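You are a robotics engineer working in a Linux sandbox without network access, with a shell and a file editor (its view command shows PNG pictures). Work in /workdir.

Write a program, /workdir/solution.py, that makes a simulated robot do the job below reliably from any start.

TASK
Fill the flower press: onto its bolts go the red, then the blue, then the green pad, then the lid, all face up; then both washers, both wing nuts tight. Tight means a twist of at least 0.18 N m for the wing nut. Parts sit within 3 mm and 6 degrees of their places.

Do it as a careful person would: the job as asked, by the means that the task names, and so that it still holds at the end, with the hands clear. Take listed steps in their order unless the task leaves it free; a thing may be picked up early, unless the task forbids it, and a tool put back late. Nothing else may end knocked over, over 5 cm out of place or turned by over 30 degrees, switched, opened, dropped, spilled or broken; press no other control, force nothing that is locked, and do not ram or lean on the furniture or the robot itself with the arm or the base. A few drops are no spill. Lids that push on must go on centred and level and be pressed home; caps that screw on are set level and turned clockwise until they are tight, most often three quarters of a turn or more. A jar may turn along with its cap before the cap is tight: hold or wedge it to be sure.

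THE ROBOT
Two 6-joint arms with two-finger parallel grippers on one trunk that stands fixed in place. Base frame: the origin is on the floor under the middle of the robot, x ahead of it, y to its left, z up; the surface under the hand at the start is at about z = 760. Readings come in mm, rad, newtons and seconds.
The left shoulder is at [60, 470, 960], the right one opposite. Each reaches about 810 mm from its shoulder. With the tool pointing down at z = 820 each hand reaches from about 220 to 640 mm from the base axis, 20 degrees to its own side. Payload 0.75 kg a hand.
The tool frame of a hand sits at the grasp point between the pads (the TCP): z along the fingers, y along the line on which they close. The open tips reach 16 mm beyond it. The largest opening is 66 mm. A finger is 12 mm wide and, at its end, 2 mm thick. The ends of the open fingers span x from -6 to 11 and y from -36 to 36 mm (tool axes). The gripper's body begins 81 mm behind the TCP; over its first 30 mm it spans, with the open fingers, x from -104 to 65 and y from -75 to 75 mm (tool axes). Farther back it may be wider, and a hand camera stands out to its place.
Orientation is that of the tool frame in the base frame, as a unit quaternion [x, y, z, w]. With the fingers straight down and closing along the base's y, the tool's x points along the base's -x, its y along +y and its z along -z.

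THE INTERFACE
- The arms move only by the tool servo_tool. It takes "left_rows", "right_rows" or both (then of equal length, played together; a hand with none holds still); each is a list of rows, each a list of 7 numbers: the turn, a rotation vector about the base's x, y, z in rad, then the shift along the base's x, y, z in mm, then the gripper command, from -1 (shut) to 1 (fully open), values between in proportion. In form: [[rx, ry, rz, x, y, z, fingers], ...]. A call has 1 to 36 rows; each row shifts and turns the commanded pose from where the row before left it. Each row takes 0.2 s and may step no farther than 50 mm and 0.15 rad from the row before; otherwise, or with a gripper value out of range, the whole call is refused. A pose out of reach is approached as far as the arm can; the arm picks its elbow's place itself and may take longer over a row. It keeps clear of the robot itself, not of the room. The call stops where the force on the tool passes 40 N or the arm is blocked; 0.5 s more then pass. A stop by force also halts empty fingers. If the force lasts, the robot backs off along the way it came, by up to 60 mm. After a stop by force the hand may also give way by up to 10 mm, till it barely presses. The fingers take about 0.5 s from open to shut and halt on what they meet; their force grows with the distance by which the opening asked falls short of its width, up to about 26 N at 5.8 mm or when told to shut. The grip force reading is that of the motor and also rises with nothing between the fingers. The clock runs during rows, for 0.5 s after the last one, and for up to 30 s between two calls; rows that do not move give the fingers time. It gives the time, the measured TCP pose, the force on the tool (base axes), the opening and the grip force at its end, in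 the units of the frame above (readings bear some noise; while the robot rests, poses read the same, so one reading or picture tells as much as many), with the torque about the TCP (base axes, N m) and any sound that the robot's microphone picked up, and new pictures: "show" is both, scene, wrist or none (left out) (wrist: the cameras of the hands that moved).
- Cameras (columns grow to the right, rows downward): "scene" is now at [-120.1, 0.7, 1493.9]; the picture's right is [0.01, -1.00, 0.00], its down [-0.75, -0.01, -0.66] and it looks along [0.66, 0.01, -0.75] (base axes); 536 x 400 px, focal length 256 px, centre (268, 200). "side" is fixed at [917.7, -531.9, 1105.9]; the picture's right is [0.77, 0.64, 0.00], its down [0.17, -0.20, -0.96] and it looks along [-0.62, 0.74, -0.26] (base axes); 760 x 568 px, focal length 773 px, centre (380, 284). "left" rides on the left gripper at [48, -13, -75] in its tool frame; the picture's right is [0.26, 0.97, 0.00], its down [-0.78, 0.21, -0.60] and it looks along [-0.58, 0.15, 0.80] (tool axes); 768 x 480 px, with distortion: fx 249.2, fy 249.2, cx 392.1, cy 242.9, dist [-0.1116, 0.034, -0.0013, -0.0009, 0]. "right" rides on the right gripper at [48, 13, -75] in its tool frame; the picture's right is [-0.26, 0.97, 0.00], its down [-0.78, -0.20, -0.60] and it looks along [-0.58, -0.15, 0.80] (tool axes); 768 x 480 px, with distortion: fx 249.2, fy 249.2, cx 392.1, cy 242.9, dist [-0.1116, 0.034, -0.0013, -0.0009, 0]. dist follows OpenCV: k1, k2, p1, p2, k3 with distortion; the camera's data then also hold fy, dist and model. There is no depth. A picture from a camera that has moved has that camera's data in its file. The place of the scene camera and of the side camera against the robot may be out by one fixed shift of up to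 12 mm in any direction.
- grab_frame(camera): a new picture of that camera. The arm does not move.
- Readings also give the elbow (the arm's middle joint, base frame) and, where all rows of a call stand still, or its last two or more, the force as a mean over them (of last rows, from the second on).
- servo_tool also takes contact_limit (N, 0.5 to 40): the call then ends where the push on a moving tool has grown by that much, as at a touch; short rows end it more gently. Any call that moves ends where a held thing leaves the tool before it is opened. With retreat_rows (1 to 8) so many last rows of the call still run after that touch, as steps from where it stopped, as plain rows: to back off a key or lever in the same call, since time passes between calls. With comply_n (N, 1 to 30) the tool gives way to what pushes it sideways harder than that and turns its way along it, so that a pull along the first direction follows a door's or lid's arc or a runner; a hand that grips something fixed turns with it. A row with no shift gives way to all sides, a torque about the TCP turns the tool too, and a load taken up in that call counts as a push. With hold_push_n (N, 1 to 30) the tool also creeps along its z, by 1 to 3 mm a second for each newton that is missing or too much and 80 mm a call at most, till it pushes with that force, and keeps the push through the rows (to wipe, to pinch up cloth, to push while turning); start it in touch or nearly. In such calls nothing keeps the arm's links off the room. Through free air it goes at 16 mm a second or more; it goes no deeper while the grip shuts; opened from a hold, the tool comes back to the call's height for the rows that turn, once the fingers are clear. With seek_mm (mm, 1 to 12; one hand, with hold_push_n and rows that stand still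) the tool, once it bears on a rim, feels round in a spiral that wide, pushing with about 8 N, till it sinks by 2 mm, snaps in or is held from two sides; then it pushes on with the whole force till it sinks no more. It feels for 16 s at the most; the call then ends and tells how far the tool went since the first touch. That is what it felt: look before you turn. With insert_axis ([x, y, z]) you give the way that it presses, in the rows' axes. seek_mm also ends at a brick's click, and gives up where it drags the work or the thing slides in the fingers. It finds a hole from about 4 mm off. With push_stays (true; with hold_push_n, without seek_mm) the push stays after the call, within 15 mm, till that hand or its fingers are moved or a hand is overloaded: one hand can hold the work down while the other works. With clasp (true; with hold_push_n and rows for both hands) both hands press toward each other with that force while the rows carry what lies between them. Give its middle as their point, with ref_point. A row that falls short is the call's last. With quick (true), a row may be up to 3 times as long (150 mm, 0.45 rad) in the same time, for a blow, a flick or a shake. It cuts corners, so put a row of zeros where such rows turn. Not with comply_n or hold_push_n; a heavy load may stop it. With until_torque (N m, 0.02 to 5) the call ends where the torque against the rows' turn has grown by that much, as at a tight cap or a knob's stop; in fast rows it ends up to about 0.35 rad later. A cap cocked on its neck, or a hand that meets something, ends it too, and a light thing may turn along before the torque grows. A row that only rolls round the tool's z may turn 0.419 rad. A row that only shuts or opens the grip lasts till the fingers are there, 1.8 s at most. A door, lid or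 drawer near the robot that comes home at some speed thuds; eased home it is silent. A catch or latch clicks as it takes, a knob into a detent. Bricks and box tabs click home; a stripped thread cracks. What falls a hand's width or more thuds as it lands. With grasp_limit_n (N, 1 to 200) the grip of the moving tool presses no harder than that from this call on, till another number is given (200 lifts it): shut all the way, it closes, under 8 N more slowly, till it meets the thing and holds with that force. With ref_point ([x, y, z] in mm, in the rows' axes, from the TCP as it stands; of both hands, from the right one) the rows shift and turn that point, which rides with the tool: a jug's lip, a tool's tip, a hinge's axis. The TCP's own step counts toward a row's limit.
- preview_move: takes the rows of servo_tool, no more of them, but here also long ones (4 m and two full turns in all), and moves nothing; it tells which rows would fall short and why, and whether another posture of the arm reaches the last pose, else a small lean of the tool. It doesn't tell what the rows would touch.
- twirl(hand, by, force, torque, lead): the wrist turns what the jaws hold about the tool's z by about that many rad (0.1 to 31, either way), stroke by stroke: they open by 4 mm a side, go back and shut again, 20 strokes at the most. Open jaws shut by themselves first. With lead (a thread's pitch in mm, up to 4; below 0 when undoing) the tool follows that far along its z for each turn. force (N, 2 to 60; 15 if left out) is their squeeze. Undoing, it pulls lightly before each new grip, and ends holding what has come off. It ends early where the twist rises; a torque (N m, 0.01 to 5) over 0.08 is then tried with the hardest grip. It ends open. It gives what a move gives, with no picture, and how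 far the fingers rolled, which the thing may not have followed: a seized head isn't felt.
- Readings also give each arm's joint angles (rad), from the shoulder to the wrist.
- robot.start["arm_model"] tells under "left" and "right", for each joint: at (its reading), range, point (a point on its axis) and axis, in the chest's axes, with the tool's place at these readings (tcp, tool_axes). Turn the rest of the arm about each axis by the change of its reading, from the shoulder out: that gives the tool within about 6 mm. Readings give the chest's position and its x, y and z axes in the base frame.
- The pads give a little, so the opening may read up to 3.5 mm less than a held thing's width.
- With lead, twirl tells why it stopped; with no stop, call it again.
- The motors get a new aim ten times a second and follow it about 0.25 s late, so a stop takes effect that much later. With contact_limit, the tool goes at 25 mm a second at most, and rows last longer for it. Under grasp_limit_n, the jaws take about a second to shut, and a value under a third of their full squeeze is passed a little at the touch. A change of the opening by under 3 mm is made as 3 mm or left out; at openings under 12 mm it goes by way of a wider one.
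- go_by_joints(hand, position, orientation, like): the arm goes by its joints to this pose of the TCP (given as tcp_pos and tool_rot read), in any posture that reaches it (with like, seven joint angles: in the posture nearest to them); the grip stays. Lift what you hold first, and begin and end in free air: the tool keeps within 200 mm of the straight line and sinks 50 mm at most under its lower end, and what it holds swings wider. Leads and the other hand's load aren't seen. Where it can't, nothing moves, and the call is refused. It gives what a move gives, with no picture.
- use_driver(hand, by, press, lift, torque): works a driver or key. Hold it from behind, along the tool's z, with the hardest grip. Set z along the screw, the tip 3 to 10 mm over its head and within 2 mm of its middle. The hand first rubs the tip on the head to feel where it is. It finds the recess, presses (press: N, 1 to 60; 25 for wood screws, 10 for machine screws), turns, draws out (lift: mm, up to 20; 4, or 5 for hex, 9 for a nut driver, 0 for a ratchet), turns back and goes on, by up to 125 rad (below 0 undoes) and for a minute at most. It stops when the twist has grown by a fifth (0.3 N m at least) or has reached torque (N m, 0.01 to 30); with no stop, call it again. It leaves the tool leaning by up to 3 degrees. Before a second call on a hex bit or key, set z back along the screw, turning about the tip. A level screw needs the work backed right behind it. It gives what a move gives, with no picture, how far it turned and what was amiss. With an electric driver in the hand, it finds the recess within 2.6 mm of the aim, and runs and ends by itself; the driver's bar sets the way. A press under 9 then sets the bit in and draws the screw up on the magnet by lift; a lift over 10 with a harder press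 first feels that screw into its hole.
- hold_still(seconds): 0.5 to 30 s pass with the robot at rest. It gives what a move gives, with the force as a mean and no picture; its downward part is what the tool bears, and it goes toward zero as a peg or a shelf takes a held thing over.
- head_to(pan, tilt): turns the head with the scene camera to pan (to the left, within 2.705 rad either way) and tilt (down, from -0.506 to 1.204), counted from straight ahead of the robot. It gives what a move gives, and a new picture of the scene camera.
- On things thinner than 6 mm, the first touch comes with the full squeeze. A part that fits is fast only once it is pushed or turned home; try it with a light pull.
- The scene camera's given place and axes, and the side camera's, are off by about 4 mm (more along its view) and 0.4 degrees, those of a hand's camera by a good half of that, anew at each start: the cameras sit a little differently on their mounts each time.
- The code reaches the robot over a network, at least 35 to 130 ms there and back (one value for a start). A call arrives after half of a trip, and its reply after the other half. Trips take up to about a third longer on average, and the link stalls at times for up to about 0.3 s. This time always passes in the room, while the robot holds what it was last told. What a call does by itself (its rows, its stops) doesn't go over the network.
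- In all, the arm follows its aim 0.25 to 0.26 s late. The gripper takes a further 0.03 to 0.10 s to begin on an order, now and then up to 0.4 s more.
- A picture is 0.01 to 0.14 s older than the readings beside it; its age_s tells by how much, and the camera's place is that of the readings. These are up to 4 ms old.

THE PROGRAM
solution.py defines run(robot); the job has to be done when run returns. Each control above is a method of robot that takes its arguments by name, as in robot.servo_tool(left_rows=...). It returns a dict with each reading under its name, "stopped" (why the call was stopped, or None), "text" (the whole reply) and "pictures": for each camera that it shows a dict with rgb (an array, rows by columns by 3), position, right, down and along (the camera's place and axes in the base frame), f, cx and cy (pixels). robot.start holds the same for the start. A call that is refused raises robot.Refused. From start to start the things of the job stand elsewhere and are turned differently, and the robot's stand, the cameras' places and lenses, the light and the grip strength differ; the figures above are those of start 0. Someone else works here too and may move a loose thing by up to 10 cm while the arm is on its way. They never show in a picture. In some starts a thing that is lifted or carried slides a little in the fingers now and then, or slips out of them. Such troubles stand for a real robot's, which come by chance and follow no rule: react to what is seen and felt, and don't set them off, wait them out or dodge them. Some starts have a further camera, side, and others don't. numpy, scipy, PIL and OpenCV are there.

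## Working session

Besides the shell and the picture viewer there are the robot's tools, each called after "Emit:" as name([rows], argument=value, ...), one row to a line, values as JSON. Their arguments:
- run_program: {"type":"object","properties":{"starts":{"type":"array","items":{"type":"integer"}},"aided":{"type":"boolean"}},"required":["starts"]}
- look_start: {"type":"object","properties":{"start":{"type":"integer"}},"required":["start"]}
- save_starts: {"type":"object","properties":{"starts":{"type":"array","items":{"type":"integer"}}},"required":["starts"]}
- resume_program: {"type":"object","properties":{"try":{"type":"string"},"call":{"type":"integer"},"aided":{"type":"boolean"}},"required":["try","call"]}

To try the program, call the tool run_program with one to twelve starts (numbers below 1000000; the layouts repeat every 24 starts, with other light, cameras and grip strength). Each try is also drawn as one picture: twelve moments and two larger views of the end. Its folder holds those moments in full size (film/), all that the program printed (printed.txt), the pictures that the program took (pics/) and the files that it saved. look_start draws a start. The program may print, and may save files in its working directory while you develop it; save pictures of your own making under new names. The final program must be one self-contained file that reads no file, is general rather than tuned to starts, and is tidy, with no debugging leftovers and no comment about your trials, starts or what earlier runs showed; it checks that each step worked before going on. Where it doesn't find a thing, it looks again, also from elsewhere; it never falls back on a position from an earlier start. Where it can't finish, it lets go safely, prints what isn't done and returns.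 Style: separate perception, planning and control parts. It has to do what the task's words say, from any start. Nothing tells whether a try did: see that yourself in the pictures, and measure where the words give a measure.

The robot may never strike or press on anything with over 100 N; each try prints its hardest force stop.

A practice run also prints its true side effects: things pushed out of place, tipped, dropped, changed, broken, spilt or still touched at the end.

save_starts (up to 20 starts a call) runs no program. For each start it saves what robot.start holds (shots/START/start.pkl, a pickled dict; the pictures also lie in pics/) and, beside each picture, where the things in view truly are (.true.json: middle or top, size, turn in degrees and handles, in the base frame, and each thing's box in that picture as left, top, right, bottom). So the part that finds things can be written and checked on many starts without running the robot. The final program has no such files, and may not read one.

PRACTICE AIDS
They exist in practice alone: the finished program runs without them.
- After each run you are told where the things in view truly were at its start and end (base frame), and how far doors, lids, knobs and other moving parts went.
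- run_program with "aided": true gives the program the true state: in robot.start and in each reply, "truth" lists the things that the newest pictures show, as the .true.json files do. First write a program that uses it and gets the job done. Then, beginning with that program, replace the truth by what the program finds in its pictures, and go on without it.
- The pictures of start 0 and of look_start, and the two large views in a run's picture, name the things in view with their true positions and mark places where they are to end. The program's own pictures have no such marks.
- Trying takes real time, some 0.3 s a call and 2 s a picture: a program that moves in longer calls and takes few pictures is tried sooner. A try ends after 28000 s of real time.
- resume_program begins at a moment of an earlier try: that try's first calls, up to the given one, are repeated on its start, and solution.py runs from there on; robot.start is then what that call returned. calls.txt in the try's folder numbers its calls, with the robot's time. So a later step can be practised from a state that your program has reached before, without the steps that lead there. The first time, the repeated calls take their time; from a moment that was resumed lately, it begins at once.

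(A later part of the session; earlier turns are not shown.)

Emit:
run_program(starts=[144,145,146,147,148,149,150,151,152,153,154,155])

```text
start 144: the program ran to its end; ended at 1825 s after 939 calls; force stops 0; side effects: none; picture: runs/041_start144/film.png
truly, at the start (base frame, mm): flower press base middle [499.0, 78.0, 794.0], turned -88.0 degrees; poppy pad middle [334.0, -28.0, 777.0], turned -92.0 degrees; cornflower pad middle [419.0, 183.0, 777.0], turned -92.0 degrees; blotter pad middle [341.0, 186.0, 777.0], turned -92.0 degrees; flower press lid middle [412.0, -31.0, 779.0], turned -92.0 degrees; thick washer middle [511.0, 203.0, 763.0], turned 162.0 degrees; thick washer middle [487.0, -74.0, 763.0], turned 23.0 degrees; wing nut middle [626.0, 215.0, 766.0], turned 102.0 degrees; wing nut middle [445.0, -202.0, 766.0], turned 110.0 degrees; drying board middle [377.0, 77.0, 766.0], turned -92.0 degrees
truly, at the end (base frame, mm): flower press base middle [498.0, 78.0, 794.0], turned -88.0 degrees; poppy pad middle [498.0, 77.0, 778.0], turned -88.0 degrees; cornflower pad middle [497.0, 77.0, 787.0], turned 92.0 degrees; blotter pad middle [498.0, 77.0, 796.0], turned 92.0 degrees; flower press lid middle [497.0, 78.0, 807.0], turned -89.0 degrees; thick washer middle [495.0, 151.0, 816.0], turned -153.0 degrees; thick washer middle [499.0, 4.0, 816.0], turned -7.0 degrees; wing nut middle [495.0, 152.0, 829.0], turned -36.0 degrees; wing nut middle [500.0, 4.0, 829.0], turned 57.0 degrees; round brush middle [614.0, -525.0, 775.0], turned 90.0 degrees; drying board middle [377.0, 77.0, 766.0], turned -92.0 degrees
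truly, parts that move: sketchbook cover turns from 0 (shut) to 180 (open) degrees: 180 at the start, 180 to 180 on the way, 180 at the end; painted page turns from 0 (shut) to 180 (open) degrees: -0 at the start, -0 to -0 on the way, -0 at the end
Setback in 'put the lid on': stopped in row 8 (left hand): the held thing left the tool; the commanded pose is now the measured one
Setback in 'put the left washer on': the fingers missed the washer
The press is filled and both wing nuts are tight.

start 145: the program ran to its end; ended at 1536 s after 788 calls; force stops 0; side effects: none; picture: runs/041_start145/film.png
truly, at the start (base frame, mm): flower press base middle [460.0, 101.0, 794.0], turned -90.0 degrees; poppy pad middle [293.0, -7.0, 777.0], turned -93.0 degrees; cornflower pad middle [383.0, 202.0, 777.0], turned -93.0 degrees; blotter pad middle [305.0, 207.0, 777.0], turned -93.0 degrees; flower press lid middle [370.0, -90.0, 777.0], turned -81.0 degrees; thick washer middle [479.0, 252.0, 763.0], turned -89.0 degrees; thick washer middle [453.0, -56.0, 763.0], turned -116.0 degrees; wing nut middle [488.0, 269.0, 766.0], turned 159.0 degrees; wing nut middle [465.0, -110.0, 766.0], turned -2.0 degrees; drying board middle [338.0, 98.0, 766.0], turned -93.0 degrees
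truly, at the end (base frame, mm): flower press base middle [461.0, 103.0, 794.0], turned -91.0 degrees; poppy pad middle [461.0, 102.0, 778.0], turned -91.0 degrees; cornflower pad middle [461.0, 102.0, 787.0], turned 89.0 degrees; blotter pad middle [462.0, 102.0, 796.0], turned 89.0 degrees; flower press lid middle [461.0, 102.0, 807.0], turned -91.0 degrees; thick washer middle [462.0, 176.0, 816.0], turned -165.0 degrees; thick washer middle [460.0, 29.0, 816.0], turned -70.0 degrees; wing nut middle [462.0, 177.0, 829.0], turned -51.0 degrees; wing nut middle [460.0, 29.0, 829.0], turned -128.0 degrees; round brush middle [564.0, -475.0, 775.0], turned 90.0 degrees; drying board middle [338.0, 98.0, 766.0], turned -93.0 degrees
truly, parts that move: sketchbook cover turns from 0 (shut) to 180 (open) degrees: 180 at the start, 180 to 180 on the way, 180 at the end; painted page turns from 0 (shut) to 180 (open) degrees: -0 at the start, -0 to -0 on the way, -0 at the end
The press is filled and both wing nuts are tight.

start 146: the program ran to its end; ended at 1782 s after 948 calls; force stops 0; side effects: none; picture: runs/041_start146/film.png
truly, at the start (base frame, mm): flower press base middle [492.0, 62.0, 794.0], turned -90.0 degrees; poppy pad middle [338.0, -45.0, 777.0], turned -90.0 degrees; cornflower pad middle [416.0, 169.0, 777.0], turned -90.0 degrees; blotter pad middle [338.0, 169.0, 777.0], turned -90.0 degrees; flower press lid middle [496.0, -210.0, 766.0], turned -84.0 degrees; thick washer middle [521.0, 202.0, 763.0], turned -75.0 degrees; thick washer middle [426.0, -203.0, 763.0], turned 66.0 degrees; wing nut middle [666.0, 52.0, 766.0], turned -43.0 degrees; wing nut middle [516.0, -56.0, 766.0], turned -30.0 degrees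; drying board middle [377.0, 62.0, 766.0], turned -90.0 degrees
truly, at the end (base frame, mm): flower press base middle [491.0, 62.0, 794.0], turned -91.0 degrees; poppy pad middle [491.0, 63.0, 778.0], turned -91.0 degrees; cornflower pad middle [491.0, 62.0, 787.0], turned 89.0 degrees; blotter pad middle [492.0, 62.0, 796.0], turned 89.0 degrees; flower press lid middle [491.0, 61.0, 807.0], turned -91.0 degrees; thick washer middle [492.0, 136.0, 816.0], turned -91.0 degrees; thick washer middle [490.0, -11.0, 816.0], turned 141.0 degrees; wing nut middle [492.0, 136.0, 829.0], turned -66.0 degrees; wing nut middle [490.0, -12.0, 829.0], turned -154.0 degrees; round brush middle [614.0, -525.0, 775.0], turned 90.0 degrees
truly, parts that move: sketchbook cover turns from 0 (shut) to 180 (open) degrees: 180 at the start, 180 to 180 on the way, 180 at the end; painted page turns from 0 (shut) to 180 (open) degrees: -0 at the start, -0 to -0 on the way, -0 at the end
Setback in 'tighten the right wing nut': the fingers missed the nut's hub
The press is filled and both wing nuts are tight.

start 147: the program ran to its end; ended at 2062 s after 1065 calls; force stops 0; side effects: none; picture: runs/041_start147/film.png
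truly, at the start (base frame, mm): flower press base middle [442.0, 112.0, 794.0], turned -90.0 degrees; poppy pad middle [285.0, 7.0, 777.0], turned -91.0 degrees; cornflower pad middle [368.0, 219.0, 777.0], turned -91.0 degrees; blotter pad middle [290.0, 221.0, 777.0], turned -91.0 degrees; flower press lid middle [440.0, -62.0, 776.0], turned -180.0 degrees; thick washer middle [432.0, -25.0, 763.0], turned -101.0 degrees; wing nut middle [520.0, 60.0, 766.0], turned 85.0 degrees; wing nut middle [444.0, -130.0, 766.0], turned -64.0 degrees; drying board middle [327.0, 113.0, 766.0], turned -91.0 degrees
truly, at the end (base frame, mm): flower press base middle [441.0, 118.0, 794.0], turned -89.0 degrees; poppy pad middle [441.0, 119.0, 778.0], turned -89.0 degrees; cornflower pad middle [441.0, 117.0, 787.0], turned 91.0 degrees; blotter pad middle [441.0, 118.0, 796.0], turned 91.0 degrees; flower press lid middle [441.0, 118.0, 807.0], turned -89.0 degrees; thick washer middle [440.0, 193.0, 816.0], turned 113.0 degrees; wing nut middle [440.0, 192.0, 829.0], turned 143.0 degrees; wing nut middle [442.0, 44.0, 829.0], turned -138.0 degrees; round brush middle [564.0, -475.0, 775.0], turned 90.0 degrees; drying board middle [327.0, 113.0, 766.0], turned -91.0 degrees
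truly, parts that move: sketchbook cover turns from 0 (shut) to 180 (open) degrees: 180 at the start, 180 to 180 on the way, 180 at the end; painted page turns from 0 (shut) to 180 (open) degrees: -0 at the start, -0 to -0 on the way, -0 at the end; craft dryer switch slides from 0 (shut) to 12 (open) mm: 0 at the start, 0 to 0 on the way, 0 at the end
Setback in 'stand the wing nuts up': stopped in row 12 (left hand): the held thing left the tool; the commanded pose is now the measured one
The press is filled and both wing nuts are tight.

start 148: the program ran to its end; ended at 1802 s after 911 calls; force stops 0; side effects: none; picture: runs/041_start148/film.png
truly, at the start (base frame, mm): flower press base middle [471.0, 91.0, 794.0], turned -79.0 degrees; poppy pad middle [286.0, -11.0, 777.0], turned -88.0 degrees; cornflower pad middle [358.0, 205.0, 777.0], turned -88.0 degrees; blotter pad middle [280.0, 203.0, 777.0], turned -88.0 degrees; flower press lid middle [364.0, -9.0, 779.0], turned -88.0 degrees; thick washer middle [445.0, 247.0, 763.0], turned -139.0 degrees; thick washer middle [452.0, -32.0, 763.0], turned -74.0 degrees; wing nut middle [559.0, 171.0, 766.0], turned -142.0 degrees; wing nut middle [462.0, -87.0, 766.0], turned -73.0 degrees; drying board middle [322.0, 97.0, 766.0], turned -88.0 degrees
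truly, at the end (base frame, mm): flower press base middle [471.0, 91.0, 794.0], turned -79.0 degrees; poppy pad middle [471.0, 91.0, 778.0], turned -79.0 degrees; cornflower pad middle [471.0, 91.0, 787.0], turned 102.0 degrees; blotter pad middle [470.0, 92.0, 796.0], turned 102.0 degrees; flower press lid middle [470.0, 92.0, 807.0], turned -78.0 degrees; thick washer middle [456.0, 163.0, 816.0], turned -146.0 degrees; thick washer middle [486.0, 19.0, 816.0], turned -101.0 degrees; wing nut middle [456.0, 164.0, 829.0], turned -28.0 degrees; wing nut middle [485.0, 19.0, 829.0], turned -158.0 degrees; round brush middle [564.0, -475.0, 775.0], turned 90.0 degrees; drying board middle [322.0, 97.0, 766.0], turned -88.0 degrees
truly, parts that move: sketchbook cover turns from 0 (shut) to 180 (open) degrees: 180 at the start, 180 to 180 on the way, 180 at the end; painted page turns from 0 (shut) to 180 (open) degrees: -0 at the start, -0 to -0 on the way, -0 at the end
Setback in 'find the parts': the views don't agree
The press is filled and both wing nuts are tight.

start 149: the program ran to its end; ended at 1503 s after 791 calls; force stops 0; side effects: none; picture: runs/041_start149/film.png
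truly, at the start (base frame, mm): flower press base middle [522.0, 56.0, 794.0], turned -85.0 degrees; poppy pad middle [329.0, -37.0, 777.0], turned -91.0 degrees; cornflower pad middle [412.0, 175.0, 777.0], turned -91.0 degrees; blotter pad middle [334.0, 177.0, 777.0], turned -91.0 degrees; flower press lid middle [407.0, -39.0, 779.0], turned -91.0 degrees; thick washer middle [523.0, 195.0, 763.0], turned -70.0 degrees; thick washer middle [403.0, -183.0, 763.0], turned -102.0 degrees; wing nut middle [595.0, 251.0, 766.0], turned 141.0 degrees; wing nut middle [497.0, -137.0, 769.0], turned -14.0 degrees; drying board middle [371.0, 69.0, 766.0], turned -91.0 degrees
truly, at the end (base frame, mm): flower press base middle [522.0, 56.0, 794.0], turned -85.0 degrees; poppy pad middle [522.0, 56.0, 778.0], turned -85.0 degrees; cornflower pad middle [522.0, 56.0, 787.0], turned 95.0 degrees; blotter pad middle [522.0, 56.0, 796.0], turned 95.0 degrees; flower press lid middle [521.0, 55.0, 807.0], turned -85.0 degrees; thick washer middle [515.0, 130.0, 816.0], turned -81.0 degrees; thick washer middle [529.0, -17.0, 816.0], turned -35.0 degrees; wing nut middle [516.0, 130.0, 829.0], turned 145.0 degrees; wing nut middle [529.0, -17.0, 829.0], turned 44.0 degrees; round brush middle [614.0, -525.0, 775.0], turned 90.0 degrees; drying board middle [371.0, 69.0, 766.0], turned -91.0 degrees
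truly, parts that move: sketchbook cover turns from 0 (shut) to 180 (open) degrees: 180 at the start, 180 to 180 on the way, 180 at the end; painted page turns from 0 (shut) to 180 (open) degrees: -0 at the start, -0 to -0 on the way, -0 at the end; top art cabinet drawer slides from 0 (shut) to 415 (open) mm: 0 at the start, 0 to 0 on the way, 0 at the end
The press is filled and both wing nuts are tight.

start 150: the program ran to its end; ended at 1652 s after 821 calls; force stops 0; side effects: none; picture: runs/041_start150/film.png
truly, at the start (base frame, mm): flower press base middle [469.0, 64.0, 794.0], turned -109.0 degrees; poppy pad middle [283.0, -51.0, 777.0], turned -89.0 degrees; cornflower pad middle [358.0, 164.0, 777.0], turned -89.0 degrees; blotter pad middle [280.0, 163.0, 777.0], turned -89.0 degrees; flower press lid middle [361.0, -50.0, 779.0], turned -89.0 degrees; thick washer middle [431.0, 190.0, 763.0], turned 176.0 degrees; thick washer middle [429.0, -99.0, 763.0], turned -88.0 degrees; wing nut middle [475.0, 232.0, 766.0], turned -108.0 degrees; wing nut middle [424.0, -236.0, 766.0], turned 32.0 degrees; drying board middle [320.0, 56.0, 766.0], turned -89.0 degrees
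truly, at the end (base frame, mm): flower press base middle [469.0, 67.0, 794.0], turned -109.0 degrees; poppy pad middle [469.0, 66.0, 778.0], turned -109.0 degrees; cornflower pad middle [469.0, 67.0, 787.0], turned 71.0 degrees; blotter pad middle [469.0, 68.0, 796.0], turned 71.0 degrees; flower press lid middle [469.0, 66.0, 807.0], turned -109.0 degrees; thick washer middle [493.0, 136.0, 816.0], turned 169.0 degrees; thick washer middle [445.0, -3.0, 816.0], turned -78.0 degrees; wing nut middle [493.0, 137.0, 829.0], turned -88.0 degrees; wing nut middle [444.0, -3.0, 829.0], turned 50.0 degrees; round brush middle [564.0, -525.0, 775.0], turned 90.0 degrees; drying board middle [320.0, 56.0, 766.0], turned -89.0 degrees
truly, parts that move: sketchbook cover turns from 0 (shut) to 180 (open) degrees: 180 at the start, 180 to 180 on the way, 180 at the end; painted page turns from 0 (shut) to 180 (open) degrees: -0 at the start, -0 to -0 on the way, -0 at the end
The press is filled and both wing nuts are tight.

start 151: the program ran to its end; ended at 2641 s after 1385 calls; force stops 0; side effects: none; picture: runs/041_start151/film.png
truly, at the start (base frame, mm): flower press base middle [518.0, 42.0, 794.0], turned -75.0 degrees; poppy pad middle [338.0, -45.0, 777.0], turned -90.0 degrees; cornflower pad middle [416.0, 169.0, 777.0], turned -90.0 degrees; blotter pad middle [338.0, 169.0, 777.0], turned -90.0 degrees; flower press lid middle [416.0, -45.0, 779.0], turned -90.0 degrees; thick washer middle [488.0, 189.0, 763.0], turned 77.0 degrees; thick washer middle [516.0, -155.0, 763.0], turned -161.0 degrees; wing nut middle [624.0, 199.0, 766.0], turned 67.0 degrees; wing nut middle [408.0, -205.0, 766.0], turned 172.0 degrees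; drying board middle [377.0, 62.0, 766.0], turned -90.0 degrees
truly, at the end (base frame, mm): flower press base middle [504.0, 41.0, 794.0], turned -78.0 degrees; poppy pad middle [505.0, 40.0, 778.0], turned -78.0 degrees; cornflower pad middle [505.0, 41.0, 787.0], turned 102.0 degrees; blotter pad middle [506.0, 40.0, 796.0], turned 102.0 degrees; flower press lid middle [504.0, 42.0, 807.0], turned -78.0 degrees; thick washer middle [489.0, 113.0, 816.0], turned 65.0 degrees; thick washer middle [520.0, -32.0, 816.0], turned 112.0 degrees; wing nut middle [489.0, 113.0, 829.0], turned -25.0 degrees; wing nut middle [520.0, -32.0, 829.0], turned 41.0 degrees; round brush middle [614.0, -525.0, 775.0], turned 90.0 degrees
truly, parts that move: sketchbook cover turns from 0 (shut) to 180 (open) degrees: 180 at the start, 180 to 180 on the way, 180 at the end; painted page turns from 0 (shut) to 180 (open) degrees: -0 at the start, -0 to -0 on the way, -0 at the end
Setback in 'put the red pad on': stopped in row 11 (left hand): the held thing left the tool; the commanded pose is now the measured one
Setback in 'put the red pad on': the red pad won't go over the bolt
Setback in 'put the red pad on': the press is no longer where it was
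Setback in 'put the red pad on': the press is no longer where it was
Setback in 'put the right washer on': stopped in row 8 (right hand): the held thing left the tool; the commanded pose is now the measured one
Setback in 'put the right washer on': the washer is no longer where it was
Setback in 'put the right washer on': the washer is no longer where it was
Setback in 'tighten the left wing nut': the wing nut is no longer where it was
Setback in 'tighten the left wing nut': the wing nut has tipped in the fingers
Setback in 'tighten the left wing nut': the wing nut has tipped in the fingers
Setback in 'slide the press back to its place': the press is no longer where it was
The press is filled and both wing nuts are tight.

start 152: the program ran to its end; ended at 1825 s after 962 calls; force stops 0; side effects: none; picture: runs/041_start152/film.png
truly, at the start (base frame, mm): flower press base middle [497.0, 56.0, 794.0], turned -92.0 degrees; poppy pad middle [335.0, -53.0, 777.0], turned -91.0 degrees; cornflower pad middle [417.0, 160.0, 777.0], turned -91.0 degrees; blotter pad middle [339.0, 161.0, 777.0], turned -91.0 degrees; flower press lid middle [418.0, -188.0, 773.0], turned 94.0 degrees; thick washer middle [493.0, 198.0, 763.0], turned 33.0 degrees; thick washer middle [489.0, -68.0, 763.0], turned -79.0 degrees; wing nut middle [598.0, 65.0, 766.0], turned -53.0 degrees; wing nut middle [521.0, -161.0, 769.0], turned -14.0 degrees; drying board middle [376.0, 54.0, 766.0], turned -91.0 degrees
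truly, at the end (base frame, mm): flower press base middle [497.0, 54.0, 794.0], turned -92.0 degrees; poppy pad middle [497.0, 54.0, 778.0], turned -92.0 degrees; cornflower pad middle [497.0, 55.0, 787.0], turned -92.0 degrees; blotter pad middle [497.0, 55.0, 796.0], turned 88.0 degrees; flower press lid middle [497.0, 55.0, 807.0], turned -92.0 degrees; thick washer middle [499.0, 128.0, 816.0], turned 34.0 degrees; thick washer middle [495.0, -20.0, 816.0], turned -113.0 degrees; wing nut middle [499.0, 128.0, 829.0], turned 133.0 degrees; wing nut middle [495.0, -20.0, 829.0], turned 52.0 degrees; round brush middle [614.0, -525.0, 775.0], turned 90.0 degrees
truly, parts that move: sketchbook cover turns from 0 (shut) to 180 (open) degrees: 180 at the start, 180 to 180 on the way, 180 at the end; painted page turns from 0 (shut) to 180 (open) degrees: -0 at the start, -0 to -0 on the way, -0 at the end
Setback in 'put the lid on': the lid sticks on the bolts
Setback in 'stand the wing nuts up': the left hand is held up
Setback in 'tighten the right wing nut': the wing nut is no longer where it was
The press is filled and both wing nuts are tight.

start 153: the program ran to its end; ended at 1471 s after 758 calls; force stops 0; side effects: none; picture: runs/041_start153/film.png
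truly, at the start (base frame, mm): flower press base middle [456.0, 81.0, 794.0], turned 88.0 degrees; poppy pad middle [281.0, 1.0, 777.0], turned -91.0 degrees; cornflower pad middle [363.0, 214.0, 777.0], turned -91.0 degrees; blotter pad middle [285.0, 215.0, 777.0], turned -91.0 degrees; flower press lid middle [359.0, 0.0, 779.0], turned -91.0 degrees; thick washer middle [459.0, 248.0, 763.0], turned 152.0 degrees; thick washer middle [425.0, -47.0, 763.0], turned -117.0 degrees; wing nut middle [519.0, 107.0, 766.0], turned 105.0 degrees; wing nut middle [444.0, -117.0, 766.0], turned 26.0 degrees; drying board middle [322.0, 107.0, 766.0], turned -91.0 degrees; sketchbook cover middle [699.0, -240.0, 762.0], turned to 180.0 degrees (shut 0.0, open 180.0); round brush middle [564.0, -475.0, 775.0], turned 90.0 degrees
truly, at the end (base frame, mm): flower press base middle [460.0, 76.0, 794.0], turned 87.0 degrees; poppy pad middle [460.0, 76.0, 778.0], turned -93.0 degrees; cornflower pad middle [459.0, 76.0, 787.0], turned 87.0 degrees; blotter pad middle [460.0, 76.0, 796.0], turned 87.0 degrees; flower press lid middle [459.0, 77.0, 807.0], turned -93.0 degrees; thick washer middle [464.0, 150.0, 816.0], turned 134.0 degrees; thick washer middle [455.0, 3.0, 816.0], turned -146.0 degrees; wing nut middle [464.0, 150.0, 829.0], turned -36.0 degrees; wing nut middle [456.0, 2.0, 829.0], turned -137.0 degrees; round brush middle [564.0, -475.0, 775.0], turned 90.0 degrees; drying board middle [322.0, 107.0, 766.0], turned -91.0 degrees
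truly, parts that move: sketchbook cover turns from 0 (shut) to 180 (open) degrees: 180 at the start, 180 to 180 on the way, 180 at the end; painted page turns from 0 (shut) to 180 (open) degrees: -0 at the start, -0 to -0 on the way, -0 at the end
The press is filled and both wing nuts are tight.

start 154: the program ran to its end; ended at 2080 s after 1099 calls; force stops 0; side effects: none; picture: runs/041_start154/film.png
truly, at the start (base frame, mm): flower press base middle [511.0, 24.0, 794.0], turned -90.0 degrees; poppy pad middle [341.0, -34.0, 777.0], turned -88.0 degrees; cornflower pad middle [410.0, 183.0, 777.0], turned -88.0 degrees; blotter pad middle [332.0, 180.0, 777.0], turned -88.0 degrees; flower press lid middle [419.0, -31.0, 779.0], turned -88.0 degrees; thick washer middle [524.0, 159.0, 763.0], turned -84.0 degrees; thick washer middle [338.0, -169.0, 763.0], turned -156.0 degrees; wing nut middle [589.0, 252.0, 766.0], turned 108.0 degrees; wing nut middle [484.0, -170.0, 766.0], turned 26.0 degrees; drying board middle [376.0, 75.0, 766.0], turned -88.0 degrees
truly, at the end (base frame, mm): flower press base middle [487.0, 131.0, 794.0], turned -80.0 degrees; poppy pad middle [487.0, 130.0, 778.0], turned -80.0 degrees; cornflower pad middle [486.0, 131.0, 787.0], turned 100.0 degrees; blotter pad middle [486.0, 131.0, 796.0], turned 99.0 degrees; flower press lid middle [487.0, 130.0, 807.0], turned -81.0 degrees; thick washer middle [475.0, 204.0, 816.0], turned 30.0 degrees; thick washer middle [499.0, 58.0, 816.0], turned 119.0 degrees; wing nut middle [474.0, 204.0, 829.0], turned 152.0 degrees; wing nut middle [499.0, 58.0, 829.0], turned -119.0 degrees; round brush middle [614.0, -525.0, 775.0], turned 90.0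 degrees; drying board middle [375.0, 75.0, 766.0], turned -88.0 degrees
truly, parts that move: sketchbook cover turns from 0 (shut) to 180 (open) degrees: 180 at the start, 180 to 180 on the way, 180 at the end; painted page turns from 0 (shut) to 180 (open) degrees: -0 at the start, -0 to -0 on the way, -0 at the end; top art cabinet drawer slides from 0 (shut) to 415 (open) mm: 0 at the start, 0 to 0 on the way, 0 at the end
Setback in 'put the blue pad on': the blue pad can't be made out in the fingers
Setback in 'put the blue pad on': the press is no longer where it was
Setback in 'tighten the left wing nut': the wing nut has tipped in the fingers
Setback in 'slide the press back to its place': the press is no longer where it was
Setback in 'slide the press back to its place': the press is no longer where it was
The press is filled and both wing nuts are tight.

start 155: the program ran to its end; ended at 1757 s after 869 calls; force stops 0; side effects: none; picture: runs/041_start155/film.png
truly, at the start (base frame, mm): flower press base middle [491.0, 126.0, 794.0], turned -88.0 degrees; poppy pad middle [338.0, 5.0, 777.0], turned -90.0 degrees; cornflower pad middle [416.0, 219.0, 777.0], turned -90.0 degrees; blotter pad middle [338.0, 219.0, 777.0], turned -90.0 degrees; flower press lid middle [416.0, 5.0, 779.0], turned -90.0 degrees; thick washer middle [502.0, 257.0, 763.0], turned -91.0 degrees; thick washer middle [430.0, -197.0, 763.0], turned -153.0 degrees; wing nut middle [593.0, 194.0, 766.0], turned 82.0 degrees; wing nut middle [497.0, -67.0, 766.0], turned -140.0 degrees; drying board middle [377.0, 112.0, 766.0], turned -90.0 degrees
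truly, at the end (base frame, mm): flower press base middle [490.0, 126.0, 794.0], turned -89.0 degrees; poppy pad middle [490.0, 126.0, 778.0], turned -89.0 degrees; cornflower pad middle [489.0, 127.0, 787.0], turned 91.0 degrees; blotter pad middle [490.0, 125.0, 796.0], turned 91.0 degrees; flower press lid middle [489.0, 125.0, 807.0], turned -89.0 degrees; thick washer middle [489.0, 199.0, 816.0], turned -53.0 degrees; thick washer middle [491.0, 52.0, 816.0], turned -33.0 degrees; wing nut middle [488.0, 200.0, 829.0], turned -66.0 degrees; wing nut middle [492.0, 52.0, 829.0], turned 28.0 degrees; drying board middle [377.0, 112.0, 766.0], turned -90.0 degrees; round brush middle [614.0, -475.0, 775.0], turned 90.0 degrees
truly, parts that move: sketchbook cover turns from 0 (shut) to 180 (open) degrees: 180 at the start, 180 to 180 on the way, 180 at the end; painted page turns from 0 (shut) to 180 (open) degrees: -0 at the start, -0 to -0 on the way, -0 at the end
The press is filled and both wing nuts are tight.
```

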